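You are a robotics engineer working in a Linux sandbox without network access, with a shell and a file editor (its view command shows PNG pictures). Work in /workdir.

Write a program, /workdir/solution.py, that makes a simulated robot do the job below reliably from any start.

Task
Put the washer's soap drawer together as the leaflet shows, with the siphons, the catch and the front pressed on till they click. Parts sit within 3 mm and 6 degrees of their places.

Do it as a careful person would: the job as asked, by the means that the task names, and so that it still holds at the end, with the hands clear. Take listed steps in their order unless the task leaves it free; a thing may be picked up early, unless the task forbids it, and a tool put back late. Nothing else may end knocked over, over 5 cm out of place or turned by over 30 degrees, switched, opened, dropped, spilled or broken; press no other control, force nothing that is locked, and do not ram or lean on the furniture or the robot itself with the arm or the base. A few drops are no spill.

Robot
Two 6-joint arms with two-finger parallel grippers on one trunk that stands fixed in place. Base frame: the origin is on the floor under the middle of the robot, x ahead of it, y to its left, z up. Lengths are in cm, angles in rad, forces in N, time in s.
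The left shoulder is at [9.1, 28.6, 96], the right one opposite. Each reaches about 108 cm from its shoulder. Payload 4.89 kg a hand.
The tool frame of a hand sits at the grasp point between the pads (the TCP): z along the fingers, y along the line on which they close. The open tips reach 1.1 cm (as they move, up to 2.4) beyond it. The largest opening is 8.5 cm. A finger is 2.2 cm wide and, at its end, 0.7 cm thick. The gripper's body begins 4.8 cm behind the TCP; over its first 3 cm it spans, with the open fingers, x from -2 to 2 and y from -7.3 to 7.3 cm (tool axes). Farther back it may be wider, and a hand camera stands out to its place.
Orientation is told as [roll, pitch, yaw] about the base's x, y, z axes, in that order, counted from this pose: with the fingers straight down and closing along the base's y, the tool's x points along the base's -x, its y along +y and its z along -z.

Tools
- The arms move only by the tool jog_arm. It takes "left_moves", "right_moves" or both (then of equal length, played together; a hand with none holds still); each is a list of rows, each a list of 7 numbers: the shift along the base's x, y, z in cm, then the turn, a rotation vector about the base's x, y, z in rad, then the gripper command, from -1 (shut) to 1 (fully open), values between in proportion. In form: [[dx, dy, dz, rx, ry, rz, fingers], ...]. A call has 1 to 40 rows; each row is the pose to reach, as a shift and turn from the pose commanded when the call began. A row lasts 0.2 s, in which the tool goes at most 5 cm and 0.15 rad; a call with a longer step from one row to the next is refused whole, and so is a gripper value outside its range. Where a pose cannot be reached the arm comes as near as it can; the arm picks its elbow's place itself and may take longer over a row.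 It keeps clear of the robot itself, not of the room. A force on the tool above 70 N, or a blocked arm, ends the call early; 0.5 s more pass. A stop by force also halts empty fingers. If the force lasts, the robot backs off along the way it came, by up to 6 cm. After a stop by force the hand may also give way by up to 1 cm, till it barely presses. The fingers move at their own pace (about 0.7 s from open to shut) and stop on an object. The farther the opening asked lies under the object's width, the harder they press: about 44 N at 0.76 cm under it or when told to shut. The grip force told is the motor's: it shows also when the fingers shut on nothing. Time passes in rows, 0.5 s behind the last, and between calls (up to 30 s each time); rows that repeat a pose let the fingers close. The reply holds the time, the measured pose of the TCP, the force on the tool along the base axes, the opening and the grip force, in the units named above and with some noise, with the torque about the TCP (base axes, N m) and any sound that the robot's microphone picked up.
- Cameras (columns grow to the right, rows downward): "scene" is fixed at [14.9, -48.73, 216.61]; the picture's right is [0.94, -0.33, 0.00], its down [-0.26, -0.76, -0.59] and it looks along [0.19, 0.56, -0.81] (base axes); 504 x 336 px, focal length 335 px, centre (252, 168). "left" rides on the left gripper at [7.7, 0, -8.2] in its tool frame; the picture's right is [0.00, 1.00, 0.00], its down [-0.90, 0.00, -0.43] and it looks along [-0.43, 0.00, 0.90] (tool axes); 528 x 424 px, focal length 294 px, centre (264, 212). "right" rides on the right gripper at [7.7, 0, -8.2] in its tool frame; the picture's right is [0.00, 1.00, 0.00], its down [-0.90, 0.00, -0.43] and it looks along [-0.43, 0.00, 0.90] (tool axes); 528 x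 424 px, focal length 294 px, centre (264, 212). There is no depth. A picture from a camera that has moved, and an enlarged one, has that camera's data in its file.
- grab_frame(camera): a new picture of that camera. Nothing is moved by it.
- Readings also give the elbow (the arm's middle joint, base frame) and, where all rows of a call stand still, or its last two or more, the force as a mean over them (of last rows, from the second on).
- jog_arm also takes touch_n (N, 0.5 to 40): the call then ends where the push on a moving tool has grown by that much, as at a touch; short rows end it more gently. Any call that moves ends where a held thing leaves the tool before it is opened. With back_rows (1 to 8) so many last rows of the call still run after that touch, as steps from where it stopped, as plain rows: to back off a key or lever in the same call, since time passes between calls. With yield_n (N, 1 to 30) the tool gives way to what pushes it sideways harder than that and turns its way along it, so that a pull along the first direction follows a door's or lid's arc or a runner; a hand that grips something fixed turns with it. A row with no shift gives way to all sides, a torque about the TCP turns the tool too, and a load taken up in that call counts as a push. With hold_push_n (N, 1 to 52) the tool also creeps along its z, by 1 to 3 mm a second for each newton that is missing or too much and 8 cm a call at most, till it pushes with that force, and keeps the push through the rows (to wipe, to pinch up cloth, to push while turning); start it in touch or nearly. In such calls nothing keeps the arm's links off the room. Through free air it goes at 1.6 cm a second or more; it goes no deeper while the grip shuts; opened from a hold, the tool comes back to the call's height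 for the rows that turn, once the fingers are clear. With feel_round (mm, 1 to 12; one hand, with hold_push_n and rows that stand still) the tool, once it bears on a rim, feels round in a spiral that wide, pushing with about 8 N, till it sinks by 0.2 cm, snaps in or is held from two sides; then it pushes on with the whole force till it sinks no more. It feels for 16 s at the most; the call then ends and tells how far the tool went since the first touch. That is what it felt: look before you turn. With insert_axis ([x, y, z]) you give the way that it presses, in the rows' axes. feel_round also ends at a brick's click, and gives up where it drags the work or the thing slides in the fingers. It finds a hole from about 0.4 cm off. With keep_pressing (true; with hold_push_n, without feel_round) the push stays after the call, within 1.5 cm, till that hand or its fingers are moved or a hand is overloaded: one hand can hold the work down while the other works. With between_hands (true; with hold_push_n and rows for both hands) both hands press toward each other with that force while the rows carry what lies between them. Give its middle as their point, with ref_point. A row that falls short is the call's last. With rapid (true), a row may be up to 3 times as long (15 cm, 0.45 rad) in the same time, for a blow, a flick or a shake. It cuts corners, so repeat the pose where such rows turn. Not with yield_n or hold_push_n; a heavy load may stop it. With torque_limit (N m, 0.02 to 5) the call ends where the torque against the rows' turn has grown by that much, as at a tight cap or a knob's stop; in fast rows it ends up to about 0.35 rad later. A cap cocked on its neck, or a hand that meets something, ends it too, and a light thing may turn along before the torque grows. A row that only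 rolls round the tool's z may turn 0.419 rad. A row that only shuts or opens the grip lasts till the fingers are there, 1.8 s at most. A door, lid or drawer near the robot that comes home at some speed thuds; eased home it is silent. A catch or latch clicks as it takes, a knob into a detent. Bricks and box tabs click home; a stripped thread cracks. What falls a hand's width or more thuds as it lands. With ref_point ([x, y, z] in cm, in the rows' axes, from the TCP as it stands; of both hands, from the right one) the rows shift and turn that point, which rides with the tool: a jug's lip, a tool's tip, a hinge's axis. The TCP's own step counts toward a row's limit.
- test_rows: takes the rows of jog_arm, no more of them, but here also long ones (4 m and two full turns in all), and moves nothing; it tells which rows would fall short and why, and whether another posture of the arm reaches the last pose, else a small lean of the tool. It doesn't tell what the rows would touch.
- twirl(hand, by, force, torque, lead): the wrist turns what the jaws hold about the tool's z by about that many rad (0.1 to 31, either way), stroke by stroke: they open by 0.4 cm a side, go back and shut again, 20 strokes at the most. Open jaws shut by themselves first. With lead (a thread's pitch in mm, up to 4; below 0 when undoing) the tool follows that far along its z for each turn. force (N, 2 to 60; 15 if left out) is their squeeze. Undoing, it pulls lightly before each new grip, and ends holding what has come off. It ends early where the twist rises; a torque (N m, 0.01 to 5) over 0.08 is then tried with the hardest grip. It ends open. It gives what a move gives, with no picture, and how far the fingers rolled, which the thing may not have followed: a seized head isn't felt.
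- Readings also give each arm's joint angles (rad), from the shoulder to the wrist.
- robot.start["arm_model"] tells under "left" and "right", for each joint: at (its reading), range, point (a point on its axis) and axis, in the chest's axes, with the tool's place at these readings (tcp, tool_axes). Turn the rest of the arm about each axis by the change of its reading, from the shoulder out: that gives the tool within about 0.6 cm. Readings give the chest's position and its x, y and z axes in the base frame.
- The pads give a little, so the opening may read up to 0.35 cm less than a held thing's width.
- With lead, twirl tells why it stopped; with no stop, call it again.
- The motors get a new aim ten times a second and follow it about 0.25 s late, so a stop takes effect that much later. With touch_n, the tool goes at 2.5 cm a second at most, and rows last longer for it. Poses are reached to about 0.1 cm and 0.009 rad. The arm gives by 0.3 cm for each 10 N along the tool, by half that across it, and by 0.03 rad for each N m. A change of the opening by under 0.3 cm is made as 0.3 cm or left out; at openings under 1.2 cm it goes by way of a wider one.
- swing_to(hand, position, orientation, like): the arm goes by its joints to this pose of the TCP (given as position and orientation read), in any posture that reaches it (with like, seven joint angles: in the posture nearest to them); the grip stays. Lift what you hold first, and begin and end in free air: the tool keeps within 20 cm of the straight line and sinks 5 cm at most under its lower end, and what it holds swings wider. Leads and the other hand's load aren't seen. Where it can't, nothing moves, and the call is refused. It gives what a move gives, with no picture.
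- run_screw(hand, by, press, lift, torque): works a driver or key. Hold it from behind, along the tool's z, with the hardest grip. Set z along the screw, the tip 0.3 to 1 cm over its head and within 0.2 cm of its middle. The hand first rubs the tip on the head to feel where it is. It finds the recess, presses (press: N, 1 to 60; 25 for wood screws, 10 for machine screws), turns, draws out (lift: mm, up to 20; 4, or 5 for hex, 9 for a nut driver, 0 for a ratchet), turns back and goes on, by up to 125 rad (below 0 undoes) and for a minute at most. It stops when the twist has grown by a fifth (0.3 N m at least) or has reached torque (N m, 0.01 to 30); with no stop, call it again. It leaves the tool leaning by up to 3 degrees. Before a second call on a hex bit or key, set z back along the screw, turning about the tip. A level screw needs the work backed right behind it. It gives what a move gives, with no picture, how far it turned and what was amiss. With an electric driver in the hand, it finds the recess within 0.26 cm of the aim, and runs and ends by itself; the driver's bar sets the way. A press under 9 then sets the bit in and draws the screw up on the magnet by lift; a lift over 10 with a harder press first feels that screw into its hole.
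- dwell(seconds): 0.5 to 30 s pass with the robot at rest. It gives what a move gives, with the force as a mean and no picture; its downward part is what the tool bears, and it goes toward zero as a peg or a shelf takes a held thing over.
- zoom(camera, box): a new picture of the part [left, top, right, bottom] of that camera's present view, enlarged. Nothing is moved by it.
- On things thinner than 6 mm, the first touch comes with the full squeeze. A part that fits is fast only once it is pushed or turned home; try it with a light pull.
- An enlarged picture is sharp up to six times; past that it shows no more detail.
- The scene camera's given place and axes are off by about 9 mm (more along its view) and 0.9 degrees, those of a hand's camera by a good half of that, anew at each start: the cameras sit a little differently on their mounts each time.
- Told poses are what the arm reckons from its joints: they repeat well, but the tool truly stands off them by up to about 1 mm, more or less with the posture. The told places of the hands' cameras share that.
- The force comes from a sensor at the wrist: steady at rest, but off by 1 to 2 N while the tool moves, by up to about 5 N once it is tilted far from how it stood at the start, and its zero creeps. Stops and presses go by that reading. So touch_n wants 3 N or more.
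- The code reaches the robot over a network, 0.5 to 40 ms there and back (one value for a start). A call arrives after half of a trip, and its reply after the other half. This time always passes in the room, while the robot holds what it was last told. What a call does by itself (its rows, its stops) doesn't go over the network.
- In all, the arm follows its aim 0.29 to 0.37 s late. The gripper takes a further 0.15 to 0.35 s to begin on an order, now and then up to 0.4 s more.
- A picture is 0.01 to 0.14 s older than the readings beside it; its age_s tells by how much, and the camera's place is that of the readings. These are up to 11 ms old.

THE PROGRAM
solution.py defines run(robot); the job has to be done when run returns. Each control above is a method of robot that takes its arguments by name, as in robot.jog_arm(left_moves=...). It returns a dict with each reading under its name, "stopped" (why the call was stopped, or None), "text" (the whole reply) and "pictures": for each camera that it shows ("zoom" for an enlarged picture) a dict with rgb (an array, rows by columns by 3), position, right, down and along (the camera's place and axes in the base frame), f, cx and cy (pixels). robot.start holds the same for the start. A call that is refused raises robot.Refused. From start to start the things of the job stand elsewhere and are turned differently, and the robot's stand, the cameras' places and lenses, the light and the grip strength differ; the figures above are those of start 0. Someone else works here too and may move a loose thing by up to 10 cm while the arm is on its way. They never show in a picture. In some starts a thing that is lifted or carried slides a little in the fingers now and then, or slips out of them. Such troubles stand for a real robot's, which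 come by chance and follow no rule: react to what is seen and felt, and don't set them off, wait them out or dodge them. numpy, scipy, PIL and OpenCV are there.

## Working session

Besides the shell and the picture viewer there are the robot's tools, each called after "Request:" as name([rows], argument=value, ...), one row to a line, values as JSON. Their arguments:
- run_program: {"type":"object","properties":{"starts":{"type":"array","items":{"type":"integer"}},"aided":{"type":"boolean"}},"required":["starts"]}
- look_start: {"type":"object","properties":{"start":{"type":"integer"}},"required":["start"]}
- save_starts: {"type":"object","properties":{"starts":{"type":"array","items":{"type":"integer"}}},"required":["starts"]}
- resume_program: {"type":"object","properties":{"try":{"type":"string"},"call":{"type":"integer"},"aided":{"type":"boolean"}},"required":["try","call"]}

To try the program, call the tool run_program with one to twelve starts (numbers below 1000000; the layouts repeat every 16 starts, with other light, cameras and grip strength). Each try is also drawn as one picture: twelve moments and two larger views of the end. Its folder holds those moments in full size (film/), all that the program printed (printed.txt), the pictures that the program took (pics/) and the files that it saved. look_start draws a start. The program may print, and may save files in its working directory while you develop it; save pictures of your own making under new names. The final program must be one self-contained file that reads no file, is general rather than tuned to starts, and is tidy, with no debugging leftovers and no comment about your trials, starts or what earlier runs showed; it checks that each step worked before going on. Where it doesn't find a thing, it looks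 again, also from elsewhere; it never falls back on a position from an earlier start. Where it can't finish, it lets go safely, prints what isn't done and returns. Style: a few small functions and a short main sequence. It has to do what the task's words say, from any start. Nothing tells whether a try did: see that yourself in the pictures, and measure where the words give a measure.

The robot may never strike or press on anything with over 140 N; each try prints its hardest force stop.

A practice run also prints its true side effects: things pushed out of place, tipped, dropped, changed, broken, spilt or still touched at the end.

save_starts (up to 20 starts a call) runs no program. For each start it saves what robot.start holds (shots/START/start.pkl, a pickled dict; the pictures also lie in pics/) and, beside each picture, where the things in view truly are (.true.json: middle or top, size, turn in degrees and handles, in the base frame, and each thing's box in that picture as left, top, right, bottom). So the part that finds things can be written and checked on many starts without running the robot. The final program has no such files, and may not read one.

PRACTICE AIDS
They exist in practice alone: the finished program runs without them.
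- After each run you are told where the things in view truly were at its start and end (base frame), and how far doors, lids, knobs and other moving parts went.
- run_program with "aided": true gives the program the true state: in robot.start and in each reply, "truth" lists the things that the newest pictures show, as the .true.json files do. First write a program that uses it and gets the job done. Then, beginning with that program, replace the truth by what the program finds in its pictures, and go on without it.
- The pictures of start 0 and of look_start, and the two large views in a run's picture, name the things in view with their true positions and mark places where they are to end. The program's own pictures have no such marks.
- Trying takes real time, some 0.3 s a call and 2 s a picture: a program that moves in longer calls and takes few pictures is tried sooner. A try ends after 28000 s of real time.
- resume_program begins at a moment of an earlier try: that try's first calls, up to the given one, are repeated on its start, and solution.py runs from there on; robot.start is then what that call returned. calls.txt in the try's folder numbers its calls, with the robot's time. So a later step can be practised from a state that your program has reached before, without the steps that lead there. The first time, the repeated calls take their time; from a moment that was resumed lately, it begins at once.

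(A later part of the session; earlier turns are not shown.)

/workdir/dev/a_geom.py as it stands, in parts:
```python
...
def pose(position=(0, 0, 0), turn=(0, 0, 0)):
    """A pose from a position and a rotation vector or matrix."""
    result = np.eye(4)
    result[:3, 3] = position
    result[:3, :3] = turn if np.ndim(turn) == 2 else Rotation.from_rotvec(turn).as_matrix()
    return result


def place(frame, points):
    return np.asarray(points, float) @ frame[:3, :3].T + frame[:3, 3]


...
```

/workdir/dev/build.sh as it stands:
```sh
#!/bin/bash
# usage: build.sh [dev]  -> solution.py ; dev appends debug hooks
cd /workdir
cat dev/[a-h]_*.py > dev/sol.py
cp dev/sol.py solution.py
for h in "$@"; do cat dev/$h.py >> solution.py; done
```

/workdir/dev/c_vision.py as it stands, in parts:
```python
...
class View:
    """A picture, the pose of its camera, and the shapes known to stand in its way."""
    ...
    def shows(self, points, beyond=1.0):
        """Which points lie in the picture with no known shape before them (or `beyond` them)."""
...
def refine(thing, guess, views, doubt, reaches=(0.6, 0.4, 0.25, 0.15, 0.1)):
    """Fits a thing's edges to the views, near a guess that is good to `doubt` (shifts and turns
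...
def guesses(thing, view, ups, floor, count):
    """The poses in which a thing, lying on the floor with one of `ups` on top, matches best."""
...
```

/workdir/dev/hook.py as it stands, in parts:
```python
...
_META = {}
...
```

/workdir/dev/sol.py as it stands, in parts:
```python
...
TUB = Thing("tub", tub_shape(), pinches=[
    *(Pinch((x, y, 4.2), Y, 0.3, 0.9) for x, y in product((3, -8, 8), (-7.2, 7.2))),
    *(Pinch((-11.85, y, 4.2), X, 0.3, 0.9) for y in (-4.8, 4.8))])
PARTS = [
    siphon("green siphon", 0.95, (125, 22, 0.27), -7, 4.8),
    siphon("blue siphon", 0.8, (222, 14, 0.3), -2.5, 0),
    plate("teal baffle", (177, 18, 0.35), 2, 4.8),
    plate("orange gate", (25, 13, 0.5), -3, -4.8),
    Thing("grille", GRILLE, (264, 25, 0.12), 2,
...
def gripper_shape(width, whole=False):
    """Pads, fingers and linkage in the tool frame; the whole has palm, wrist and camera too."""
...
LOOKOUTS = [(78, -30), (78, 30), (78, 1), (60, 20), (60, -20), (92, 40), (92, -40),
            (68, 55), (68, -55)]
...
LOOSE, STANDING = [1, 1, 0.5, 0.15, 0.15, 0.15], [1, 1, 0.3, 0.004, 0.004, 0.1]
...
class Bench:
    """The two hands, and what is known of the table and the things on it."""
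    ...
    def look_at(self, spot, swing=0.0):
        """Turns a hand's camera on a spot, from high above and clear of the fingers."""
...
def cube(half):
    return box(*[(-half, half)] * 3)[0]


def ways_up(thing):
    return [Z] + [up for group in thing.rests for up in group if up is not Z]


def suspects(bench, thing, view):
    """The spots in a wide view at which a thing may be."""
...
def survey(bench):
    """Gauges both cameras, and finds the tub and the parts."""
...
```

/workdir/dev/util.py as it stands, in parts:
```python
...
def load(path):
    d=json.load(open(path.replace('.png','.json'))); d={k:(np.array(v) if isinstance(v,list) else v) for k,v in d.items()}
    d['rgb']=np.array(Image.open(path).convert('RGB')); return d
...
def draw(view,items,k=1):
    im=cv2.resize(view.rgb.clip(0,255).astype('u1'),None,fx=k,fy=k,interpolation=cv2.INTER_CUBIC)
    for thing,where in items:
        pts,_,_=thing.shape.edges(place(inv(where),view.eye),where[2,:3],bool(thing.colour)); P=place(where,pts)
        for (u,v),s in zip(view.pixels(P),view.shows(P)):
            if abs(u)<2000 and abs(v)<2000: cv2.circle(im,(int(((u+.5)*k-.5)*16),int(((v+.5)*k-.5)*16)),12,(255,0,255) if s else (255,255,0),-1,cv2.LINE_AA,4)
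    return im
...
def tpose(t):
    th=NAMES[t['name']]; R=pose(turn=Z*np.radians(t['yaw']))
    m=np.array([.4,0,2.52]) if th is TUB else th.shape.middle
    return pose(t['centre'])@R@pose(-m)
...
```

```bash
cd /workdir && cat dev/g_steps.py dev/hook.py dev/cheat.py dev/util.py dev/sum.py dev/mont.py
```

```text
# ---------------------------------------------------------------- the steps

ATTEMPTS = 10
NUDGES = [(0, 0), (0.12, 0), (-0.12, 0), (0, 0.15), (0, -0.15), (0.25, 0), (-0.25, 0),
          (0, 0.3), (0, -0.3)]


def survey(bench):
    """Gauges both cameras, and finds the tub and the parts."""
    for hand in bench.hands:
        spots = [np.array((x, hand.base[1] * share, 0)) for share in (0.6, 1) for x in (72, 84, 60)]
        if not any(bench.look_at(spot).calibrate() for spot in spots):
            raise Trouble(f"the {hand.side} camera could not be gauged")
    find(bench, TUB, (80, -1))
    bench.leaflet = pose(bench.where[TUB][:3, 3])
    for last, part in zip([TUB] + PARTS, PARTS):
        find(bench, part, bench.middle(last))


def take(bench, hand, thing, plan):
    """Closes in on a thing, looking at each step whether it is still there, and grips it."""
    bench.where[thing], grasp, views = plan.start, plan.grasp, []
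    bench.travel(hand, hand.nearer(backed(plan.start @ grasp.tool, 12)))
    track(bench, hand, thing, views)
    hand.fingers(plan.opening)
    hand.move(hand.nearer(backed(bench.where[thing] @ grasp.tool, 5)), 2.0)
    track(bench, hand, thing, views)
    goal = bench.where[thing] @ grasp.tool
    if hand.move(goal, 0.5, touch_n=5) and gap(hand.tool, goal)[0] > 0.3:
        raise Trouble(f"the fingers met something on the way to the {thing.name}")
    track(bench, hand, thing, views)
    hand.settle(bench.where[thing] @ grasp.tool)
    hand.fingers(0)
    if abs(hand.width - grasp.pinch.width) > 0.35:
        hand.fingers(plan.opening)
        raise Trouble(f"the fingers did not close on the {thing.name}")
    off = inv(hand.tool) @ bench.where[thing] @ grasp.tool
    hand.load, hand.grip = thing, pose(off[:3, 3] * (X + Z), turn_of(off) * Y) @ inv(grasp.tool)


def set_down(bench, hand, goal):
    """Lowers the load till it stands, and lets go."""
    part, tool = hand.load, goal @ inv(hand.grip)
    bench.travel(hand, hand.nearer(raised(tool, 1.5)))
    hand.move(raised(tool, -0.6), 0.2, touch_n=4)
    bench.where[part] = hand.tool @ hand.grip
    hand.release()


def bring_tub_near(bench):
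    """Slides the tub over bare table, if need be, till the arms reach all seats still empty."""
    def spare(tub):
        return min(bench.hand_for(bench.middle(part)).spare(
            tool_pose(place(tub @ part.seat, part.top) + 7 * Z, (0, 0, 0)))
            for part in PARTS if part not in bench.done)

    tub = bench.where[TUB]
    if spare(tub) > 1:
        return
    room, goals, costs = survey_room(bench, True), [], []
    for back, aside, turn in product(range(0, 28), range(-10, 11, 2), (0, -0.15, 0.15, -0.3, 0.3)):
        half, goal = [pose((-s * back, s * aside, 0)) @ tub @ pose(turn=s * turn * Z) for s in (0.5, 1)]
        if spare(goal) > 1.6:
            clearance = min(room.under(TUB.shape, half), room.under(TUB.shape, goal))
            goals += [goal] * int(clearance > 0)
            costs += [0.2 * np.hypot(back, aside) + abs(turn) + max(3 - clearance, 0)] * int(clearance > 0)
    hand = bench.use(bench.middle(TUB))
    plan = goals and plan_move(bench, hand, TUB, np.array(goals), np.array(costs), 0.45)
    if not plan:
        raise Trouble("the tub cannot be brought within reach")
    take(bench, hand, TUB, plan)
    hand.move(plan.goal @ inv(hand.grip), 0.8)
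    bench.where[TUB] = plan.goal
    hand.release()
    if not examine(bench, TUB, bench.middle(TUB)):
        raise Trouble("the tub is not where it was put")


def insert(bench, hand, part, plan):
    """Carries the held part to the tub, lines it up, feels it into its seat and lets go."""
    def tool(x, y, z):
        return bench.where[TUB] @ pose((x, y, z)) @ seat @ inv(hand.grip)

    seat, views = inv(bench.where[TUB]) @ plan.goal, []
    entry = part.entry - (seat - part.seat)[2, 3]
    bench.travel(hand, hand.nearer(tool(3, 0, RIM + 3.5 - seat[2, 3])))
    track_load(bench, hand, plan.grasp.pinch.axis)
    track(bench, hand, TUB, views)
    hand.move(hand.nearer(tool(0, 0, RIM + 3 - seat[2, 3])), 1.5)
    hand.move(tool(0, 0, max(entry, RIM - seat[2, 3]) + 0.5), 1.0)
    track_load(bench, hand, plan.grasp.pinch.axis)
    track(bench, hand, TUB, views)
    for x, y in NUDGES:
        hand.settle(tool(x, y, entry + 0.4), hand.grip[:3, 3])
        hand.move(tool(x, y, -0.3), 0.25, touch_n=6)
        if (hand.tool - tool(0, 0, 0))[2, 3] < entry / 2:
            bench.where[part] = hand.tool @ hand.grip
            hand.release()
            return
        hand.move(raised(hand.tool, 0.4))
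    raise Trouble(f"the {part.name} does not go in")


def press_home(bench, hand, part):
    """Presses a part down with the shut fingertips till it clicks, or lightly if it has no click."""
    top, home = place(bench.where[part], part.top), place(bench.where[TUB] @ part.seat, part.top)
    yaw = np.arctan2(-hand.tool[0, 1], hand.tool[1, 1])
    tool = tool_pose(np.r_[top[:2], home[2] + tip_depth(0)], (0, 0, yaw))
    above = raised(tool, max(top[2] - home[2], 0) + 1.5)
    (hand.move if gap(hand.tool, above)[0] < 6 else lambda t: bench.travel(hand, t))(above)
    hand.fingers(0)
    hand.settle(raised(above, -0.8))
    hand.move(raised(tool, -0.6), 0.25, touch_n=5)
    for force in (20, 30, 40, 52) if part.clicks else (8,):
        if not bench.clicked:
            hand.jog([hand.tool] * 6, hold_push_n=force)
    height = (hand.tool - tool)[2, 3]
    hand.move(hand.nearer(raised(above, 5)), 1.5)
    if part.clicks != bench.clicked or abs(height) > 0.4:
        raise Trouble(f"the {part.name} did not go home")


def check_seated(bench, hand, part):
    """Looks whether a part sits within 3 mm and 6 degrees of its place."""
    hand.fingers(OPEN)
    bench.where[part] = seat = bench.where[TUB] @ part.seat
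    track(bench, hand, TUB, [])
    where, support = refine(part, seat, [bench.close_up(hand, part)],
                            [0.3, 0.3, 0.03, 0.02, 0.02, 0.05], FINE)
    distance, angle = gap(where, bench.where[TUB] @ part.seat)
    if support < 0.3 or distance > 0.3 or angle > 0.1:
        raise Trouble(f"the {part.name} is not seen in its place")


def in_seat(bench, part):
    """Whether a part was last seen well on its way into its seat."""
    off = inv(bench.where[TUB] @ part.seat) @ bench.where[part]
    return norm(off[:2, 3]) < 0.5 and off[2, 3] < part.entry / 2 and off[2, 2] > 0.985


def advance(bench, part):
    """Fits a part if one grasp can do it, else sets it down more upright. Tells if it is fitted."""
    bring_tub_near(bench)
    hand = bench.use(bench.middle(part))
    if not in_seat(bench, part):
        fitting = plan_fitting(bench, hand, part)
        plan = fitting or plan_righting(bench, part)
        if not plan:
            raise Trouble(f"the {part.name} cannot be gripped as it lies")
        take(bench, hand, part, plan)
        if not fitting:
            set_down(bench, hand, plan.goal)
            return False
        bench.sounds.clear()
        insert(bench, hand, part, plan)
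    press_home(bench, hand, part)
    check_seated(bench, hand, part)
    return True


def empty_hands(bench):
    """Puts back whatever is held and draws the hands up."""
    for hand in bench.hands:
        if hand.load in PARTS:
            set_down(bench, hand, bench.where[hand.load])
        elif hand.load:
            hand.release()
        elif hand.tool[2, 3] < bench.table + 15:
            hand.move(hand.nearer(backed(hand.tool, 4)), 1.0)


def fit(bench, part):
    """Works on a part till it is fitted, looking anew after each move and each mishap."""
    for attempt in range(ATTEMPTS):
        bench.daring = 0.3 * attempt
        try:
            if attempt:
                empty_hands(bench)
                for thing in (TUB, part):
                    find(bench, thing, bench.middle(thing))
            if advance(bench, part):
                bench.done.append(part)
                return
        except (Trouble, bench.hands[0].robot.Refused) as trouble:
            print(f"{part.name}: {trouble}")
    raise Trouble(f"the {part.name} could not be fitted")


def run(robot):
    bench = Bench(robot)
    try:
        survey(bench)
        for part in PARTS:
            fit(bench, part)
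        print("The drawer is put together.")
    except (Trouble, robot.Refused) as trouble:
        print(f"Stopped: {trouble}. Not fitted:",
              ", ".join(part.name for part in PARTS if part not in bench.done))
    empty_hands(bench)
    for hand in bench.hands:
        bench.park(hand)


# ================================================================ DEV HOOKS
import time as _time, pickle as _pickle, os as _os
np.set_printoptions(precision=2, suppress=True, linewidth=200)
_LOG = open("log.txt", "w"); _T = {}; _S = {"n": 0, "t": 0, "pics": 0, "ov": 0}
_NAMES = dict(zip(['green siphon','blue siphon','teal baffle','orange gate','softener grille','release catch','drawer front','dispenser drawer tub'], PARTS + [TUB]))
def _log(*a): print(f"[{_S['n']:3d} {_S['t']:5.0f}]", *a, file=_LOG, flush=True)
def _yaw(w): return np.degrees(np.arctan2(w[1, 0], w[0, 0]))
def _desc(thing, w):
    m = place(w, np.array([.4, 0, 2.52]) if thing is TUB else thing.shape.middle)
    s = f"{m} yaw {_yaw(w):.1f} up {w[2,:3]}"
    if thing in _T: s += f" ERR {m - _T[thing]['centre']} truth yaw {_T[thing]['yaw']} tilt {_T[thing]['tilt']}"
    return s
def _overlay(view, thing, where, tag):
    im = view.rgb.clip(0, 255).astype('u1').copy()
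    pts, _, _ = thing.shape.edges(place(inv(where), view.eye), where[2, :3], bool(thing.colour)); P = place(where, pts)
    for (u, v), s in zip(view.pixels(P), view.shows(P)):
        if abs(u) < 2000 and abs(v) < 2000: cv2.circle(im, (int(u * 16), int(v * 16)), 14, (255, 0, 255) if s else (255, 255, 0), -1, cv2.LINE_AA, 4)
    _os.makedirs("ov", exist_ok=True); cv2.imwrite(f"ov/{view.n:03d}_{thing.name.split()[-1]}_{tag}.jpg", im[..., ::-1])
class _Robot:
    def __init__(s, r): s.r, s.start, s.Refused = r, r.start, r.Refused
    def __getattr__(s, name):
        def call(**kw):
            _S["n"] += 1
            try: reply = getattr(s.r, name)(**kw)
            except s.Refused as e: _log("REFUSED", name, e); raise
            _S["t"] = reply.get("time", _S["t"])
            if name in ("zoom", "grab_frame"):
                for t in reply.get("truth", []):
                    if t["name"] in _NAMES: _T[_NAMES[t["name"]]] = t
            if name == "test_rows" and "short" in reply["text"]: _log("  test_rows", reply["text"][:130])
            if name == "jog_arm":
                side = "left" if "left_moves" in kw else "right"; opt = {k: v for k, v in kw.items() if "moves" not in k}
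                short = [l[:110] for l in reply["text"].split("\n") if "reach" in l or "short" in l]
                _log("    jog", side[0], len(kw[side + "_moves"]), np.array(reply[side + "_position"]), reply[side + "_orientation"], "F", reply[side + "_ft_force"], "w", reply[side + "_grip_width"], opt or "", (reply["stopped"] or "")[:60], *short, "HEARD " + reply["heard"] if "heard" in reply else "")
            return reply
        return call
def _wrap(name, after=None):
    f = globals()[name]
    def g(*a, **k):
        _log(name, *[x.name for x in a if isinstance(x, Thing)]) if not after else None
        t = _time.process_time()
        try: r = f(*a, **k)
        except Trouble as e:
            if not getattr(e, "told", 0): _log("TROUBLE in", name, e); e.told = 1
            raise
        if after: after(r, _time.process_time() - t, *a)
        return r
    globals()[name] = g
_fits = []
_refine = refine
def refine(thing, guess, views, doubt, *a):
    r = _refine(thing, guess, views, doubt, *a); _fits.append((thing, guess, views, r)); del _fits[:-80]; return r
_view = Bench.view
def _v(self, hand, thing=None, points=None):
    v = _view(self, hand, thing, points); v.n = _S["n"]
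    _META[v.n] = dict(camera=v.camera, tool=hand.tool, width=hand.width, things={t.name: w for t, w in self.things().items()}, thing=thing and thing.name, truth={t.name: q for t, q in _T.items()})
    return v
_META = {}
Bench.view = _v
def _a_examine(r, dt, bench, thing, spot):
    th, _, views, (w, s) = _fits[-1]
    if r: w = bench.where[thing]
    _log("examine", thing.name, r, f"{dt:.1f}s", np.sort([f[3][1] for f in _fits if f[2] is views])[::-1][:6], f"last {s:.2f}", _desc(thing, w))
    for v in views: _overlay(v, thing, w, "ex")
def _a_track(r, dt, bench, hand, thing, views):
    _log("  track", thing.name, f"{_fits[-2][3][1]:.2f} {_fits[-1][3][1]:.2f}", "single-joint", (inv(_fits[-1][3][0]) @ _fits[-2][3][0])[:3, 3], _desc(thing, bench.where[thing])); _overlay(views[-1], thing, bench.where[thing], "tr")
def _a_load(r, dt, bench, hand, axis):
    th, g, views, (w, s) = _fits[-1]; m = place(w, th.shape.middle) - place(g, th.shape.middle)
    _log("  load", th.name, f"{s:.2f}", "shift(tool)", hand.tool[:3, :3].T @ m, "turn", np.degrees(turn_of(inv(hand.tool) @ w @ inv(g) @ hand.tool)), _desc(th, w)); _overlay(views[-1], th, w, "ld")
def _a_plan(r, dt, bench, hand, thing, *a):
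    if not r: return _log("plan", thing.name, f"{dt:.1f}s NONE")
    e = lambda t: np.degrees(Rotation.from_matrix(t[:3, :3] @ DOWN).as_euler("xyz")).round()
    _log("plan", thing.name, hand.side, f"{dt:.1f}s", r.grasp.pinch.point, r.grasp.pinch.axis, f"cost {r.grasp.cost:.2f} open {r.opening:.1f}", e(r.start @ r.grasp.tool), e(r.goal @ r.grasp.tool), "goal", r.goal[:3, 3], "up", r.goal[2, :3])
def _a_check(r, dt, bench, hand, part):
    th, g, views, (w, s) = _fits[-1]; d = inv(bench.where[TUB] @ part.seat) @ w
    _log("check", part.name, f"{s:.2f}", d[:3, 3], np.degrees(turn_of(d))); _overlay(views[-1], th, w, "ck")
def _a_susp(r, dt, bench, thing, view): _log("suspects", thing.name, f"{dt:.1f}s", *[s.round() for s in r])
for _n, _a in dict(examine=_a_examine, track=_a_track, track_load=_a_load, plan_move=_a_plan, check_seated=_a_check, suspects=_a_susp, take=None, insert=None, press_home=None, set_down=None, find=None, advance=None, empty_hands=None).items(): _wrap(_n, _a)
_run = run
def run(robot):
    try: _run(_Robot(robot))
    finally: _pickle.dump(_META, open("meta.pkl", "wb"))


# ---- aided data collection: the truth stands in for the search, and no check on support raises
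def _tpose(thing):
    t = _T[thing]; m = np.array([.4, 0, 2.52]) if thing is TUB else thing.shape.middle
    return pose(t['centre'], Z * np.radians(t['yaw'])) @ pose(-m)
def suspects(bench, thing, view):
    return [np.array(_T[thing]['centre']) + np.random.uniform(-1, 1, 3)] if thing in _T else []
_examine = examine
def examine(bench, thing, spot):
    views = []
    for swing in (-0.45, 0.45):
        hand = bench.look_at(spot, swing)
        views.append(bench.view(hand, thing, spot + cube(0.7 * thing.shape.radius + 1.5)))
    if _T[thing]['tilt'] > 5: raise SystemExit
    bench.where[thing] = _tpose(thing); return True
_refine2 = refine
def refine(thing, guess, views, doubt, *a):
    w, s = _refine2(thing, guess, views, doubt, *a)
    if thing in _T and norm(place(w, thing.shape.middle) - place(_tpose(thing), thing.shape.middle)) < 1: s = max(s, .6)
    return w, s
ATTEMPTS = 3
import sys,json,pickle,glob,time,subprocess
subprocess.run('cat /workdir/dev/[a-h]_*.py > /workdir/dev/sol.py',shell=True)
sys.path.insert(0,'/workdir/dev')
from sol import *
import sol
from mont import mont
from PIL import Image
np.set_printoptions(precision=3,suppress=True,linewidth=170)
def load(path):
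    d=json.load(open(path.replace('.png','.json'))); d={k:(np.array(v) if isinstance(v,list) else v) for k,v in d.items()}
    d['rgb']=np.array(Image.open(path).convert('RGB')); return d
def told(p):
    u,_,vt=np.linalg.svd(np.array([p['right'],p['down'],p['along']]).T); return pose(p['position'],u@vt)
def toolof(r,side): return pose(r[side+'_position'],Rotation.from_euler('xyz',r[side+'_orientation']).as_matrix()@np.diag([-1.,1,-1]))
def draw(view,items,k=1):
    im=cv2.resize(view.rgb.clip(0,255).astype('u1'),None,fx=k,fy=k,interpolation=cv2.INTER_CUBIC)
    for thing,where in items:
        pts,_,_=thing.shape.edges(place(inv(where),view.eye),where[2,:3],bool(thing.colour)); P=place(where,pts)
        for (u,v),s in zip(view.pixels(P),view.shows(P)):
            if abs(u)<2000 and abs(v)<2000: cv2.circle(im,(int(((u+.5)*k-.5)*16),int(((v+.5)*k-.5)*16)),12,(255,0,255) if s else (255,255,0),-1,cv2.LINE_AA,4)
    return im
NAMES=dict(zip(['green siphon','blue siphon','teal baffle','orange gate','softener grille','release catch','drawer front','dispenser drawer tub'],PARTS+[TUB]))
def tpose(t):
    th=NAMES[t['name']]; R=pose(turn=Z*np.radians(t['yaw']))
    m=np.array([.4,0,2.52]) if th is TUB else th.shape.middle
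    return pose(t['centre'])@R@pose(-m)
NOM=pose([7.7,0,-8.2],np.array([[0,1,0],[-.903,0,-.43],[-.43,0,.903]]).T); _u,_,_vt=np.linalg.svd(NOM[:3,:3]); NOM[:3,:3]=_u@_vt
def calib(pics,mount=NOM):
    v=View(pics[0],mount)
    fits=[refine(FINGERS,pose(o),[v],[1,1,1,.01,.01,.01],(.4,.3,.2,.1)) for o in product((-.55,0,.55),repeat=3)]
    w,sc=max(fits,key=lambda f:f[1]); n=sum(norm(f[0][:3,3]-w[:3,3])<.1 for f in fits)
    w,sc=refine(FINGERS,w,[View(p,mount) for p in pics[-2:]],[1,1,1,.02,.02,.02],(.15,.1,.06,.04,.03))
    return inv(w)@mount,sc,n
def calib(pics,mount=NOM):
    v=View(pics[0],mount)
    fits=[refine(FINGERS,pose(o),[v],[1,1,1,.02,.02,.02],(.4,.3,.2,.1)) for o in product((-.9,-.3,.3,.9),repeat=3)]
    w,sc=max(fits,key=lambda f:f[1]); n=sum(norm(f[0][:3,3]-w[:3,3])<.1 for f in fits)
    w,sc=refine(FINGERS,w,[v],[1,1,1,.02,.02,.02],(.15,.1,.06,.04,.03))
    return inv(w)@mount,sc,n
def dataset():
    import os
    if not os.path.exists('/tmp/ds.pkl'):
        D=[]
        for d in sorted(glob.glob('/workdir/runs/00[67]_start*')):
            T=pickle.load(open(d+'/truth.pkl','rb')); P={int(f.split('/')[-1][:3]):load(f) for f in glob.glob(d+'/pics/0*.png') if '000_' not in f}
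            corr={}
            for side,k in(('left',3),('right',4)):
                m,sc,n=calib([P[k]]); corr[side]=inv(NOM)@m
                if sc<.85: print('calib',d,side,sc)
            D.append((d.split('_')[-1],T,P,corr))
        pickle.dump(D,open('/tmp/ds.pkl','wb'))
    for name,T,P,corr in pickle.load(open('/tmp/ds.pkl','rb')):
        def V(k,P=P,corr=corr):
            side='left' if k in(3,5,6,7,8,12) else 'right'
            return View(P[k],told(P[k])@corr[side],[(gripper_shape(8.5),told(P[k])@inv(NOM))])
        yield name,T,V
def yaw_of(frame): return np.arctan2(frame[1, 0], frame[0, 0])
import sys,re,glob
for d in sys.argv[1:]:
    print('==',d)
    L=open(d+'/log.txt').read().split('\n'); cur=None; out=[]
    for l in L:
        b=l[l.find(']')+2:]; n=l[1:4].strip()
        if b.startswith('advance'): out.append(f'{n} {b[8:14]}:')
        if not out: 
            if 'TROUBLE' in b or ('examine' in b and 'False' in b): print('  ',l[:110])
            continue
        if b.startswith('plan'):
            m=re.findall(r'\[([^\]]*)\]',b); out[-1]+=(' TUB' if 'plan tub' in b else '')+(' NOPLAN' if 'NONE' in b else ' p'+'>'.join(','.join(x.replace('.','').replace('-0','0').split()) for x in m[1:3])+re.search(r'cost (\S+)',b).expand(r' c\1'))
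        if b.startswith('  track'): out[-1]+=' '+('T' if 'tub' in b else 't')+re.search(r'(\d\.\d\d) \d\.\d\d single',b)[1][-2:]
        if b.startswith('  load'):
            m=re.search(r'(\d\.\d\d) shift\(tool\) \[([^\]]*)\] turn \[([^\]]*)\]',b); s=[float(x) for x in m[2].split()]; out[-1]+=f' L{m[1][-2:]}({s[0]:+.2f},{s[2]:+.2f},{float(m[3].split()[1]):+.0f})'
        if b.startswith('insert'): out[-1]+=' |'
        if b.startswith('set_down'): out[-1]+=' SETDOWN'
        if b.startswith('examine'): out[-1]+=' ex'+('' if 'True' in b else 'FAIL')+re.search(r'last (\S+)',b)[1][-2:]
        if "'touch_n': 6" in b: out[-1]+=' i'
        if 'hold_push' in b: out[-1]+=' '+re.search(r"hold_push_n': (\d+)",b)[1]
        if 'HEARD' in b: out[-1]+='*'+b.split('HEARD ')[1]
        if b.startswith('check '):
            m=re.search(r'(\d\.\d\d) \[([^\]]*)\]',b); out[-1]+=f" ck{m[1][-2:]}[{','.join('%.2f'%float(x) for x in m[2].split())}]"
        if 'TROUBLE' in b or 'REFUSED' in b: out[-1]+=f' !!{n} '+b[11:90]
    print('\n'.join(out))
import sys
from PIL import Image, ImageDraw
def mont(files,out,cols=4,rot=0,scale=1.0):
    ims=[Image.open(f).convert('RGB') if isinstance(f,str) else Image.fromarray(f) for f in files]
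    if rot: ims=[i.rotate(rot,expand=True) for i in ims]
    if scale!=1: ims=[i.resize((int(i.width*scale),int(i.height*scale)),Image.LANCZOS) for i in ims]
    w=max(i.width for i in ims); h=max(i.height for i in ims)
    rows=(len(ims)+cols-1)//cols
    W=Image.new('RGB',(w*cols,h*rows))
    for k,i in enumerate(ims):
        W.paste(i,(w*(k%cols),h*(k//cols)))
        if isinstance(files[k],str): ImageDraw.Draw(W).text((w*(k%cols)+3,h*(k//cols)+3),'/'.join(files[k].split('/')[-3::2]),fill=(255,0,255))
    W.save(out)
if __name__=='__main__':
    mont(sys.argv[5:],sys.argv[1],int(sys.argv[2]),int(sys.argv[3]),float(sys.argv[4]))
```

View /workdir/start0/pics/000_scene.png

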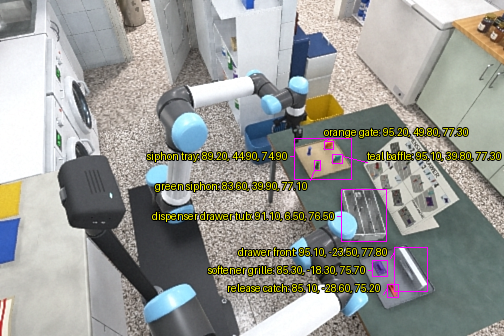

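```bash
cd /workdir && for d in runs/*; do echo -n "$d:$(ls $d/pics 2>/dev/null | grep -c png):$(test -f $d/meta.pkl && echo M) "; done; echo; python3 dev/sum.py runs/016_* | cut -c1-220; cat dev/u2.py | head -40; du -sh runs; df -h /workdir | tail -1
```

```text
runs/002_start1:7: runs/003_start1:11: runs/004_start1:37: runs/005_start1:73: runs/006_start0:14: runs/006_start17:14: runs/006_start2:14: runs/006_start3:14: runs/006_start4:14: runs/006_start5:14: runs/006_start6:14: runs/006_start7:14: runs/007_start10:16: runs/007_start11:16: runs/007_start12:16: runs/007_start13:16: runs/007_start14:16: runs/007_start15:16: runs/007_start8:16: runs/007_start9:16: runs/008_start10:38: runs/008_start12:38: runs/008_start4:38: runs/009_start3:87: runs/010_start10:87: runs/010_start12:87: runs/010_start13:87: runs/010_start3:87: runs/010_start4:87: runs/010_start6:87: runs/011_start19:130: runs/011_start20:130: runs/011_start26:127: runs/011_start28:130: runs/011_start29:127: runs/011_start35:130: runs/011_start36:130: runs/011_start42:130: runs/011_start44:127: runs/011_start45:130: runs/011_start51:130: runs/011_start52:130: runs/012_start0:3: runs/013_start3:4:M runs/014_start3:19:M runs/015_start3:152:M runs/016_start16:98:M runs/016_start33:108:M runs/016_start50:106:M 
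== runs/016_start16
56 green : TUB p0,0,-107>0,0,-90 c0.00 T93 T92 T78 p0,0,-1>0,0,-23 c0.00 t85 t84 t55 | L94(+0.09,-0.09,-1) T92 L95(+0.01,-0.01,-0) T88 i 20 30 40*snap T92 ck59[-0.01,-0.01,0.01]
123 blue s: p0,0,10>0,0,-23 c0.00 t84 t99 t73 | L97(+0.08,-0.12,-1) T94 L97(-0.01,+0.01,+0) T87 i 20*snap T98 ck91[-0.01,-0.01,0.02]
164 teal b: p0,0,-91>0,0,-90 c0.00 t54 t61 t58 | L87(+0.12,+0.01,-1) T98 L87(-0.00,+0.00,-0) T99 i 8 T96 ck91[-0.09,-0.05,-0.04]
203 orange: p0,0,89>0,0,-90 c0.00 t64 t66 t66 | L76(-0.10,-0.01,-1) T96 L72(-0.02,+0.01,+0) T93 i 8 T96 ck53[0.22,0.04,-0.01]
239 grille: p0,0,89>0,0,90 c0.00 t00 t00 t99 | L00(-0.04,-0.01,+1) T94 L98(+0.02,-0.02,+1) T81 i 8 T95 ck95[0.03,0.05,-0.06]
281 catch: p0,0,89>0,1,90 c0.00 t93 t96 t94 | L00(+0.00,-0.00,-1) T00 L95(-0.00,+0.03,-1) T98 i 20*snap T99 ck91[-0.00,-0.01,-0.00]
316 front: p0,-23,89>0,-23,180 c1.75 t97 t96 t88 | L93(-0.21,-0.08,-0) T93 L95(-0.06,+0.02,+0) T96 i i 20*snap T97 ck95[0.03,0.03,-0.01]
== runs/016_start33
56 green : TUB p0,0,97>0,0,97 c0.00 T84 T95 T81 p0,0,-16>0,0,-27 c0.00 t78 t66 t55 | L82(+0.03,-0.07,-0) T88 L92(+0.02,-0.02,-0) T89 i 20 30 40*snap T89 ck56[-0.01,-0.02,0.01]
125 blue s: p0,0,-5>0,0,-27 c0.00 t65 t73 t44 | L00(+0.03,-0.09,-1) T89 L91(+0.01,-0.01,-0) T95 i 20*snap T96 ck68[-0.01,-0.01,0.01]
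170 teal b: p0,0,63>0,0,-83 c0.00 t56 t62 t64 | L82(-0.10,-0.01,-1) T00 L84(-0.03,+0.57,+0) T99 i 8 T99 ck54[-0.04,0.03,-0.04]
211 orange: p0,0,63>0,0,-83 c0.00 t66 t65 t65 | L89(-0.10,+0.33,-1) T99 L90(-0.02,+0.03,+0) T97 i 8 T98 ck49[-0.07,0.05,-0.01]
248 grille: p0,0,2>0,0,7 c0.30 t98 t00 t00 | L00(+0.01,-0.04,-2) T87 L95(+0.03,-0.06,+1) T76 i 8 T89 ck97[0.01,0.05,0.00]
282 catch: p0,0,92>0,0,97 c0.00 t94 t93 t93 | L97(+0.04,+0.09,-1) T99 L98(+0.01,-0.02,+0) T96 i 20*snap T98 ck94[-0.01,-0.01,-0.02]
329 front: NOPLAN p0,0,-88>0,0,67 c0.00 t94 t92 t92 SETDOWN !!411 set_down the front slipped out of the fingers
425 front: p0,0,-88>0,0,7 c0.00 t93 t94 t93 | L89(-0.04,-0.02,-0) T95 L93(+0.03,+0.05,+1) T00 i 20*snap T99 ck94[0.05,-0.01,-0.03]
== runs/016_start50
56 green : TUB p0,0,-86>0,0,-69 c0.00 T61 T70 T82 p0,0,-7>0,0,-13 c0.00 t73 t99 t77 | L90(-0.00,-0.10,-0) T65 L93(+0.01,-0.01,-0) T51 i 20*snap T56 ck54[0.02,-0.01,0.06]
117 blue s: p0,0,-7>0,0,-12 c0.00 t98 t98 t77 | L90(-0.03,-0.08,-0) T57 L97(+0.02,-0.02,-0) T63 i 20*snap T56 ck85[-0.01,-0.06,0.02]
160 teal b: p0,0,-97>1,1,-68 c0.00 t57 t63 t66 | L89(-0.03,-0.13,-1) T69 L91(-0.03,+0.04,+0) T84 i 8 T74 !!200 check_seated the teal baffle is not seen in its place
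213 teal b: 8 T52 ck96[-0.02,-0.11,-0.06]
229 orange: p0,0,83>0,0,-68 c0.00 t64 t64 t65 | L77(+0.04,-0.13,-1) T74 L69(-0.00,+0.00,+0) T64 i 8 T67 ck32[-0.29,0.01,-0.02]
266 grille: p0,0,23>1,0,22 c0.30 t99 t00 t00 | L00(-0.02,-0.03,-1) T95 L00(+0.00,+0.01,-0) T93 i 8 T90 ck00[-0.02,0.01,0.02]
307 catch: p0,0,-67>0,0,-69 c0.00 t00 t99 t97 | L00(-0.01,+0.02,-1) T95 L00(-0.05,+0.06,-0) T96 i 20 30*snap T98 ck00[0.07,0.01,-0.04]
343 front: p0,0,-67>0,0,21 c0.00 t91 t90 t87 | L82(+0.00,-0.06,+0) T95 L89(+0.00,+0.01,-0) T00 i 20*snap T00 ck94[0.03,-0.02,-0.03]
from util import *
ims=[]
for name,T,V in dataset():
    v=V(3 if len(ims)%2 else 4); tub=tpose(T['dispenser drawer tub']); r=Room(v,tub,True)
    rgb=np.nan_to_num(v.read(v.rgb,r.points)).clip(0,255).astype('u1'); rgb[r.clearance==0]//=3; rgb[...,0][r.clearance==0]+=120
    ims.append(cv2.resize(rgb[::-1,::-1],None,fx=1.5,fy=1.5))
mont(ims,'/tmp/m.png',6)
1.3G	runs
/dev/vda        252G  2.9G   79G   4% /
```

```bash
cd /workdir && cat > dev/collect.py <<'EOF'


# ---- aided data collection for the search: true and false spots are both looked at
def _tpose(thing):
    t = _T[thing]; m = np.array([.4, 0, 2.52]) if thing is TUB else thing.shape.middle
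    return pose(t['centre'], Z * np.radians(t['yaw'])) @ pose(-m)
def _two(bench, thing, spot, tag):
    for swing in (-0.45, 0.45):
        hand = bench.look_at(spot, swing)
        v = bench.view(hand, thing, spot + cube(0.7 * thing.shape.radius + 1.5)); _META[v.n].update(tag=tag, spot=spot)
def find(bench, thing, near):
    for lookout in [near] + LOOKOUTS:
        view = bench.view(bench.look_at(lookout), thing); _META[view.n].update(tag="wide")
        c = np.array(_T[thing]['centre']) if thing in _T else np.zeros(3)
        spots = suspects(bench, thing, view)
        for s in [s for s in spots if norm(s - c) > 5][:1]: _two(bench, thing, s, "false")
        if thing in _T and view.shows(c[None])[0]:
            near = [s for s in spots if norm(s - c) < 5]
            _two(bench, thing, near[0] if near else c + np.random.uniform(-1, 1, 3), "true"); bench.where[thing] = _tpose(thing); return
def _run(robot):
    survey(Bench(robot))
EOF
dev/build.sh hook collect
```

```text
(no output)
```

Request:
run_program(starts=[64,65,66,67,68,69,70,71], aided=true)

```text
start 64: the program ran to its end; ended at 99 s after 66 calls; force stops 0; side effects: none; picture: runs/017_start64/film.png
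truly, at the start (base frame, cm): dispenser drawer tub middle [91.1, 6.5, 76.5], turned -107.0 degrees; orange gate middle [95.2, 49.8, 77.3], turned -91.0 degrees; teal baffle middle [95.1, 39.8, 77.3], turned -91.0 degrees; softener grille middle [85.3, -18.3, 75.7], turned -91.0 degrees; blue siphon middle [83.7, 49.9, 77.1], turned -91.0 degrees; green siphon middle [83.6, 39.9, 77.1], turned -91.0 degrees; release catch middle [85.1, -28.6, 75.2], turned -91.0 degrees; drawer front middle [95.1, -23.5, 77.8], turned 179.0 degrees; drawer front tray middle [90.2, -23.4, 74.7], turned -91.0 degrees
truly, at the end (base frame, cm): dispenser drawer tub middle [91.1, 6.5, 76.5], turned -107.0 degrees; orange gate middle [95.2, 49.8, 77.3], turned -91.0 degrees; teal baffle middle [95.1, 39.8, 77.3], turned -91.0 degrees; softener grille middle [85.3, -18.3, 75.7], turned -91.0 degrees; blue siphon middle [83.7, 49.9, 77.1], turned -91.0 degrees; green siphon middle [83.6, 39.9, 77.1], turned -91.0 degrees; release catch middle [85.1, -28.6, 75.2], turned -91.0 degrees; drawer front middle [95.1, -23.5, 77.8], turned 179.0 degrees; drawer front tray middle [90.2, -23.4, 74.7], turned -91.0 degrees

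start 65: the program ran to its end; ended at 91 s after 66 calls; force stops 0; side effects: none; picture: runs/017_start65/film.png
truly, at the start (base frame, cm): dispenser drawer tub middle [80.1, -8.5, 76.5], turned -83.0 degrees; orange gate middle [80.3, 28.0, 77.3], turned -117.0 degrees; teal baffle middle [75.7, 19.1, 77.3], turned -117.0 degrees; softener grille middle [68.7, -36.1, 75.7], turned -88.0 degrees; blue siphon middle [70.0, 33.2, 77.1], turned -117.0 degrees; green siphon middle [65.5, 24.3, 77.1], turned -117.0 degrees; release catch middle [69.1, -46.3, 75.2], turned -88.0 degrees; drawer front middle [78.8, -40.7, 77.8], turned -178.0 degrees; drawer front tray middle [73.9, -40.9, 74.7], turned -88.0 degrees; siphon tray middle [72.6, 26.2, 74.9], turned -117.0 degrees; drawer leaflet middle [102.0, -5.2, 87.3], turned -87.0 degrees
truly, at the end (base frame, cm): dispenser drawer tub middle [80.1, -8.5, 76.5], turned -83.0 degrees; orange gate middle [80.3, 28.0, 77.3], turned -117.0 degrees; teal baffle middle [75.7, 19.1, 77.3], turned -117.0 degrees; softener grille middle [68.7, -36.1, 75.7], turned -88.0 degrees; blue siphon middle [70.0, 33.2, 77.1], turned -117.0 degrees; green siphon middle [65.5, 24.3, 77.1], turned -117.0 degrees; release catch middle [69.1, -46.3, 75.2], turned -88.0 degrees; drawer front middle [78.8, -40.7, 77.8], turned -178.0 degrees; drawer front tray middle [73.9, -40.9, 74.7], turned -88.0 degrees; siphon tray middle [72.6, 26.2, 74.9], turned -117.0 degrees

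start 66: the program ran to its end; ended at 94 s after 62 calls; force stops 0; side effects: none; picture: runs/017_start66/film.png
truly, at the start (base frame, cm): dispenser drawer tub middle [78.4, 4.2, 76.5], turned -86.0 degrees; orange gate middle [77.9, 38.5, 77.3], turned -97.0 degrees; teal baffle middle [76.7, 28.6, 77.3], turned -97.0 degrees; softener grille middle [67.7, -27.7, 75.7], turned -67.0 degrees; blue siphon middle [66.4, 39.8, 77.1], turned -97.0 degrees; green siphon middle [65.3, 29.9, 77.1], turned -97.0 degrees; release catch middle [71.7, -37.2, 75.2], turned -67.0 degrees; drawer front middle [78.8, -28.5, 77.8], turned -157.0 degrees; siphon tray middle [71.3, 34.2, 74.9], turned -97.0 degrees; drawer front tray middle [74.2, -30.4, 74.7], turned -67.0 degrees
truly, at the end (base frame, cm): dispenser drawer tub middle [78.4, 4.2, 76.5], turned -86.0 degrees; orange gate middle [77.9, 38.5, 77.3], turned -97.0 degrees; teal baffle middle [76.7, 28.6, 77.3], turned -97.0 degrees; softener grille middle [67.7, -27.7, 75.7], turned -67.0 degrees; blue siphon middle [66.4, 39.8, 77.1], turned -97.0 degrees; green siphon middle [65.3, 29.9, 77.1], turned -97.0 degrees; release catch middle [71.7, -37.2, 75.2], turned -67.0 degrees; drawer front middle [78.8, -28.5, 77.8], turned -157.0 degrees; drawer front tray middle [74.2, -30.4, 74.7], turned -67.0 degrees; siphon tray middle [71.3, 34.2, 74.9], turned -97.0 degrees

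start 67: the program ran to its end; ended at 107 s after 68 calls; force stops 0; side effects: none; picture: runs/017_start67/film.png
truly, at the start (base frame, cm): dispenser drawer tub middle [76.4, 0.1, 76.5], turned -71.0 degrees; orange gate middle [74.0, 41.6, 77.3], turned -65.0 degrees; teal baffle middle [78.1, 32.5, 77.3], turned -65.0 degrees; softener grille middle [70.2, -23.9, 75.7], turned -89.0 degrees; blue siphon middle [63.5, 36.8, 77.1], turned -65.0 degrees; green siphon middle [67.7, 27.7, 77.1], turned -65.0 degrees; release catch middle [70.4, -34.2, 75.2], turned -89.0 degrees; drawer front middle [80.3, -28.7, 77.8], turned -179.0 degrees; siphon tray middle [70.6, 34.6, 74.9], turned -65.0 degrees; drawer front tray middle [75.3, -28.8, 74.7], turned -89.0 degrees
truly, at the end (base frame, cm): dispenser drawer tub middle [76.4, 0.1, 76.5], turned -71.0 degrees; orange gate middle [74.0, 41.6, 77.3], turned -65.0 degrees; teal baffle middle [78.1, 32.5, 77.3], turned -65.0 degrees; softener grille middle [70.2, -23.9, 75.7], turned -89.0 degrees; blue siphon middle [63.5, 36.8, 77.1], turned -65.0 degrees; green siphon middle [67.7, 27.7, 77.1], turned -65.0 degrees; release catch middle [70.4, -34.2, 75.2], turned -89.0 degrees; drawer front middle [80.3, -28.7, 77.8], turned -179.0 degrees; drawer front tray middle [75.3, -28.8, 74.7], turned -89.0 degrees; siphon tray middle [70.6, 34.6, 74.9], turned -65.0 degrees

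start 68: the program ran to its end; ended at 95 s after 66 calls; force stops 0; side effects: none; picture: runs/017_start68/film.png
truly, at the start (base frame, cm): dispenser drawer tub middle [74.1, -8.4, 76.5], turned -87.0 degrees; orange gate middle [73.5, 25.7, 77.3], turned -77.0 degrees; teal baffle middle [75.7, 15.9, 77.3], turned -77.0 degrees; softener grille middle [64.3, -42.3, 75.7], turned -97.0 degrees; blue siphon middle [62.3, 23.1, 77.1], turned -77.0 degrees; green siphon middle [64.5, 13.4, 77.1], turned -77.0 degrees; release catch middle [63.0, -52.5, 75.2], turned -97.0 degrees; drawer front middle [73.6, -48.5, 77.8], turned 173.0 degrees; siphon tray middle [68.7, 19.5, 74.9], turned -77.0 degrees; drawer front tray middle [68.7, -47.9, 74.7], turned -97.0 degrees
truly, at the end (base frame, cm): dispenser drawer tub middle [74.1, -8.4, 76.5], turned -87.0 degrees; orange gate middle [73.5, 25.7, 77.3], turned -77.0 degrees; teal baffle middle [75.7, 15.9, 77.3], turned -77.0 degrees; softener grille middle [64.3, -42.3, 75.7], turned -97.0 degrees; blue siphon middle [62.3, 23.1, 77.1], turned -77.0 degrees; green siphon middle [64.5, 13.4, 77.1], turned -77.0 degrees; release catch middle [63.0, -52.5, 75.2], turned -97.0 degrees; drawer front middle [73.6, -48.5, 77.8], turned 173.0 degrees; drawer front tray middle [68.7, -47.9, 74.7], turned -97.0 degrees; siphon tray middle [68.7, 19.5, 74.9], turned -77.0 degrees

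start 69: the program ran to its end; ended at 97 s after 66 calls; force stops 0; side effects: none; picture: runs/017_start69/film.png
truly, at the start (base frame, cm): dispenser drawer tub middle [89.9, 3.5, 76.5], turned -71.0 degrees; orange gate middle [87.8, 39.1, 77.3], turned -97.0 degrees; teal baffle middle [86.6, 29.2, 77.3], turned -97.0 degrees; softener grille middle [80.2, -23.2, 75.7], turned -93.0 degrees; blue siphon middle [76.4, 40.5, 77.1], turned -97.0 degrees; green siphon middle [75.2, 30.5, 77.1], turned -97.0 degrees; release catch middle [79.7, -33.4, 75.2], turned -93.0 degrees; drawer front middle [89.9, -28.7, 77.8], turned 177.0 degrees; siphon tray middle [81.3, 34.8, 74.9], turned -97.0 degrees; drawer front tray middle [84.9, -28.4, 74.7], turned -93.0 degrees
truly, at the end (base frame, cm): dispenser drawer tub middle [89.9, 3.5, 76.5], turned -71.0 degrees; orange gate middle [87.8, 39.1, 77.3], turned -97.0 degrees; teal baffle middle [86.6, 29.2, 77.3], turned -97.0 degrees; softener grille middle [80.2, -23.2, 75.7], turned -93.0 degrees; blue siphon middle [76.4, 40.5, 77.1], turned -97.0 degrees; green siphon middle [75.2, 30.5, 77.1], turned -97.0 degrees; release catch middle [79.7, -33.4, 75.2], turned -93.0 degrees; drawer front middle [89.9, -28.7, 77.8], turned 177.0 degrees; drawer front tray middle [84.9, -28.4, 74.7], turned -93.0 degrees; siphon tray middle [81.3, 34.8, 74.9], turned -97.0 degrees

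start 70: the program ran to its end; ended at 102 s after 68 calls; force stops 0; side effects: none; picture: runs/017_start70/film.png
truly, at the start (base frame, cm): dispenser drawer tub middle [77.8, 1.0, 76.5], turned -106.0 degrees; orange gate middle [81.6, 39.0, 77.3], turned -123.0 degrees; teal baffle middle [76.1, 30.6, 77.3], turned -123.0 degrees; softener grille middle [70.3, -22.5, 75.7], turned -98.0 degrees; blue siphon middle [72.0, 45.3, 77.1], turned -123.0 degrees; green siphon middle [66.5, 36.9, 77.1], turned -123.0 degrees; release catch middle [68.9, -32.7, 75.2], turned -98.0 degrees; drawer front middle [79.5, -28.8, 77.8], turned 172.0 degrees; siphon tray middle [73.8, 38.1, 74.9], turned -123.0 degrees; drawer front tray middle [74.6, -28.1, 74.7], turned -98.0 degrees
truly, at the end (base frame, cm): dispenser drawer tub middle [77.8, 1.0, 76.5], turned -106.0 degrees; orange gate middle [81.6, 39.0, 77.3], turned -123.0 degrees; teal baffle middle [76.1, 30.6, 77.3], turned -123.0 degrees; softener grille middle [70.3, -22.5, 75.7], turned -98.0 degrees; blue siphon middle [72.0, 45.3, 77.1], turned -123.0 degrees; green siphon middle [66.5, 36.9, 77.1], turned -123.0 degrees; release catch middle [68.9, -32.7, 75.2], turned -98.0 degrees; drawer front middle [79.5, -28.8, 77.8], turned 172.0 degrees; drawer front tray middle [74.6, -28.1, 74.7], turned -98.0 degrees; siphon tray middle [73.8, 38.1, 74.9], turned -123.0 degrees

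start 71: the program ran to its end; ended at 92 s after 62 calls; force stops 0; side effects: none; picture: runs/017_start71/film.png
truly, at the start (base frame, cm): dispenser drawer tub middle [85.8, -4.1, 76.5], turned -94.0 degrees; orange gate middle [88.4, 35.0, 77.3], turned -75.0 degrees; teal baffle middle [91.0, 25.3, 77.3], turned -75.0 degrees; softener grille middle [79.4, -36.3, 75.7], turned -80.0 degrees; blue siphon middle [77.3, 32.0, 77.1], turned -75.0 degrees; green siphon middle [79.9, 22.4, 77.1], turned -75.0 degrees; release catch middle [81.1, -46.5, 75.2], turned -80.0 degrees; drawer front middle [90.0, -39.5, 77.8], turned -170.0 degrees; siphon tray middle [83.9, 28.6, 74.9], turned -75.0 degrees
truly, at the end (base frame, cm): dispenser drawer tub middle [85.8, -4.1, 76.5], turned -94.0 degrees; orange gate middle [88.4, 35.0, 77.3], turned -75.0 degrees; teal baffle middle [91.0, 25.3, 77.3], turned -75.0 degrees; softener grille middle [79.4, -36.3, 75.7], turned -80.0 degrees; blue siphon middle [77.3, 32.0, 77.1], turned -75.0 degrees; green siphon middle [79.9, 22.4, 77.1], turned -75.0 degrees; release catch middle [81.1, -46.5, 75.2], turned -80.0 degrees; drawer front middle [90.0, -39.5, 77.8], turned -170.0 degrees; drawer front tray middle [85.1, -40.4, 74.7], turned -80.0 degrees
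```

```bash
cd /workdir && cat >> dev/util.py <<'EOF'
BYNAME={t.name:t for t in PARTS+[TUB]}
def runviews(d):
    """number -> (View, meta) of a run"""
    M=pickle.load(open(d+'/meta.pkl','rb')); files={int(f.split('/')[-1][:3]):f for f in glob.glob(d+'/pics/*.png') if '/000_' not in f}
    def V(n):
        m=M[n]; bl=[(BYNAME[k].shape,w) for k,w in m['things'].items() if k!=m['thing']]+[(gripper_shape(round(m['width'],1)),m['tool'])]
        v=View(load(files[n]),m['camera'],bl); v.n=n; return v
    return M,V
EOF
cat > dev/v1.py <<'EOF'
from util import *
import multiprocessing as mp
def job(d):
    M,V=runviews(d); out=[]; ns=sorted(M); T=M[ns[-1]]['truth']
    for n in ns:
        m=M[n]; th=BYNAME[m['thing']]
        if m.get('tag') in('true','false') and M.get(n+1,{}).get('tag')!=m['tag'] and not any(M.get(k,{}).get('spot') is m['spot'] for k in ns if k>n):
            k=max(k for k in ns if k<n); views=[V(k),V(n)]; t=time.time()
            starts=[g for v in views for g in guesses(th,v,ways_up(th),74.2,5)]
            w,s=max((refine(th,g,views,LOOSE) for g in starts),key=lambda f:f[1])
            c=place(w,th.shape.middle); e=c-place(tpose(T[th.name]),th.shape.middle)
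            out.append(f"{th.name[:6]} {m['tag'][0]} {s:.2f} "+(f"e{e.round(1)} up{w[2,2]:.3f}" if m['tag']=='true' else f"at{c.round()} spot{m['spot'].round()}")+f" {time.time()-t:.0f}s")
            cv2.imwrite(f"/tmp/ov/{d[-2:]}_{th.name.split()[0]}_{m['tag']}.png",np.hstack([draw(v,[(th,w)]) for v in views])[...,::-1])
    return d+'\n  '+'\n  '.join(out)
if __name__=='__main__':
    import os; os.makedirs('/tmp/ov',exist_ok=True)
    with mp.Pool(2) as p:
        for r in p.imap(job,sys.argv[1:]): print(r,flush=True)
EOF
cd dev && OMP_NUM_THREADS=1 python3 v1.py ../runs/017_*; grep -h suspects ../runs/017_start6[45]/log.txt | cut -c1-150
```

```text
[  8    13] suspects tub 1.2s [91.  6. 77.]
[ 15    27] suspects green siphon 0.0s [84. 40. 76.]
[ 21    36] suspects blue siphon 0.0s [77. 71. 76.] [84. 50. 76.]
[ 31    49] suspects teal baffle 0.0s [99. 39. 76.]
[ 37    56] suspects orange gate 0.0s [96. 50. 76.]
[ 43    63] suspects grille 0.0s
[ 46    68] suspects grille 0.0s [ 84. -19.  76.]
[ 52    75] suspects catch 0.0s [ 84. -28.  76.]
[ 58    81] suspects front 7.2s [ 96. -24.  78.] [ 84. -28.  83.]
[  8    12] suspects tub 1.1s [80. -8. 76.]
[ 14    20] suspects green siphon 0.0s [66. 22. 76.]
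[ 16    23] suspects green siphon 0.0s
[ 19    27] suspects green siphon 0.0s [65. 24. 76.]
[ 25    34] suspects blue siphon 0.0s [60. 56. 76.] [64. 59. 76.] [70. 33. 76.]
[ 35    48] suspects teal baffle 0.0s [78. 18. 76.]
[ 41    54] suspects orange gate 0.0s [81. 29. 76.]
[ 47    61] suspects grille 0.0s
[ 50    66] suspects grille 0.0s [ 68. -35.  76.]
[ 56    72] suspects catch 0.0s [ 69. -46.  76.]
[ 62    78] suspects front 7.6s [ 80. -41.  78.]multiprocessing.pool.RemoteTraceback: 
"""
Traceback (most recent call last):
  File "/workdir/dev/v1.py", line 8, in job
    k=max(k for k in ns if k<n); views=[V(k),V(n)]; t=time.time()
                                        ~^^^
  File "/workdir/dev/util.py", line 64, in V
    v=View(load(files[n]),m['camera'],bl); v.n=n; return v
                ~~~~~^^^
KeyError: 11
"""

The above exception was the direct cause of the following exception:

Traceback (most recent call last):
  File "/workdir/dev/v1.py", line 18, in <module>
    for r in p.imap(job,sys.argv[1:]): print(r,flush=True)
             ~~~~~~^^^^^^^^^^^^^^^^^^
KeyError: 11
```

```bash
cd /workdir && ls runs/017_start64/pics | grep png | tr '\n' ' '; python3 -c "
import pickle;M=pickle.load(open('runs/017_start64/meta.pkl','rb'));print(sorted(M))"; head -12 runs/017_start64/calls.txt | cut -c1-100
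```

```text
000_left.png 000_right.png 000_scene.png 003_left.png 007_right.png 010_right.png 014_zoom.png 017_zoom.png 019_left.png 022_zoom.png 024_zoom.png 026_left.png 029_zoom.png 031_zoom.png 034_zoom.png 036_zoom.png 038_left.png 041_zoom.png 043_zoom.png 045_left.png 048_zoom.png 050_zoom.png 052_left.png 056_right.png 058_zoom.png 061_zoom.png 063_right.png 065_zoom.png 068_zoom.png 070_right.png 073_zoom.png 075_zoom.png 078_zoom.png 080_zoom.png [8, 11, 13, 15, 17, 19, 21, 23, 25, 27, 29, 31, 33, 35, 37, 39, 41, 43, 46, 48, 50, 52, 54, 56, 58, 60, 62, 64, 66]
1 2.9 s jog_arm
2 4.8 s jog_arm
3 4.8 s grab_frame
4 7.6 s jog_arm
5 10.1 s jog_arm
6 10.1 s grab_frame
7 13.1 s jog_arm
8 13.1 s grab_frame
9 18.4 s jog_arm
10 22.3 s jog_arm
11 22.3 s zoom
12 25.2 s jog_arm
```

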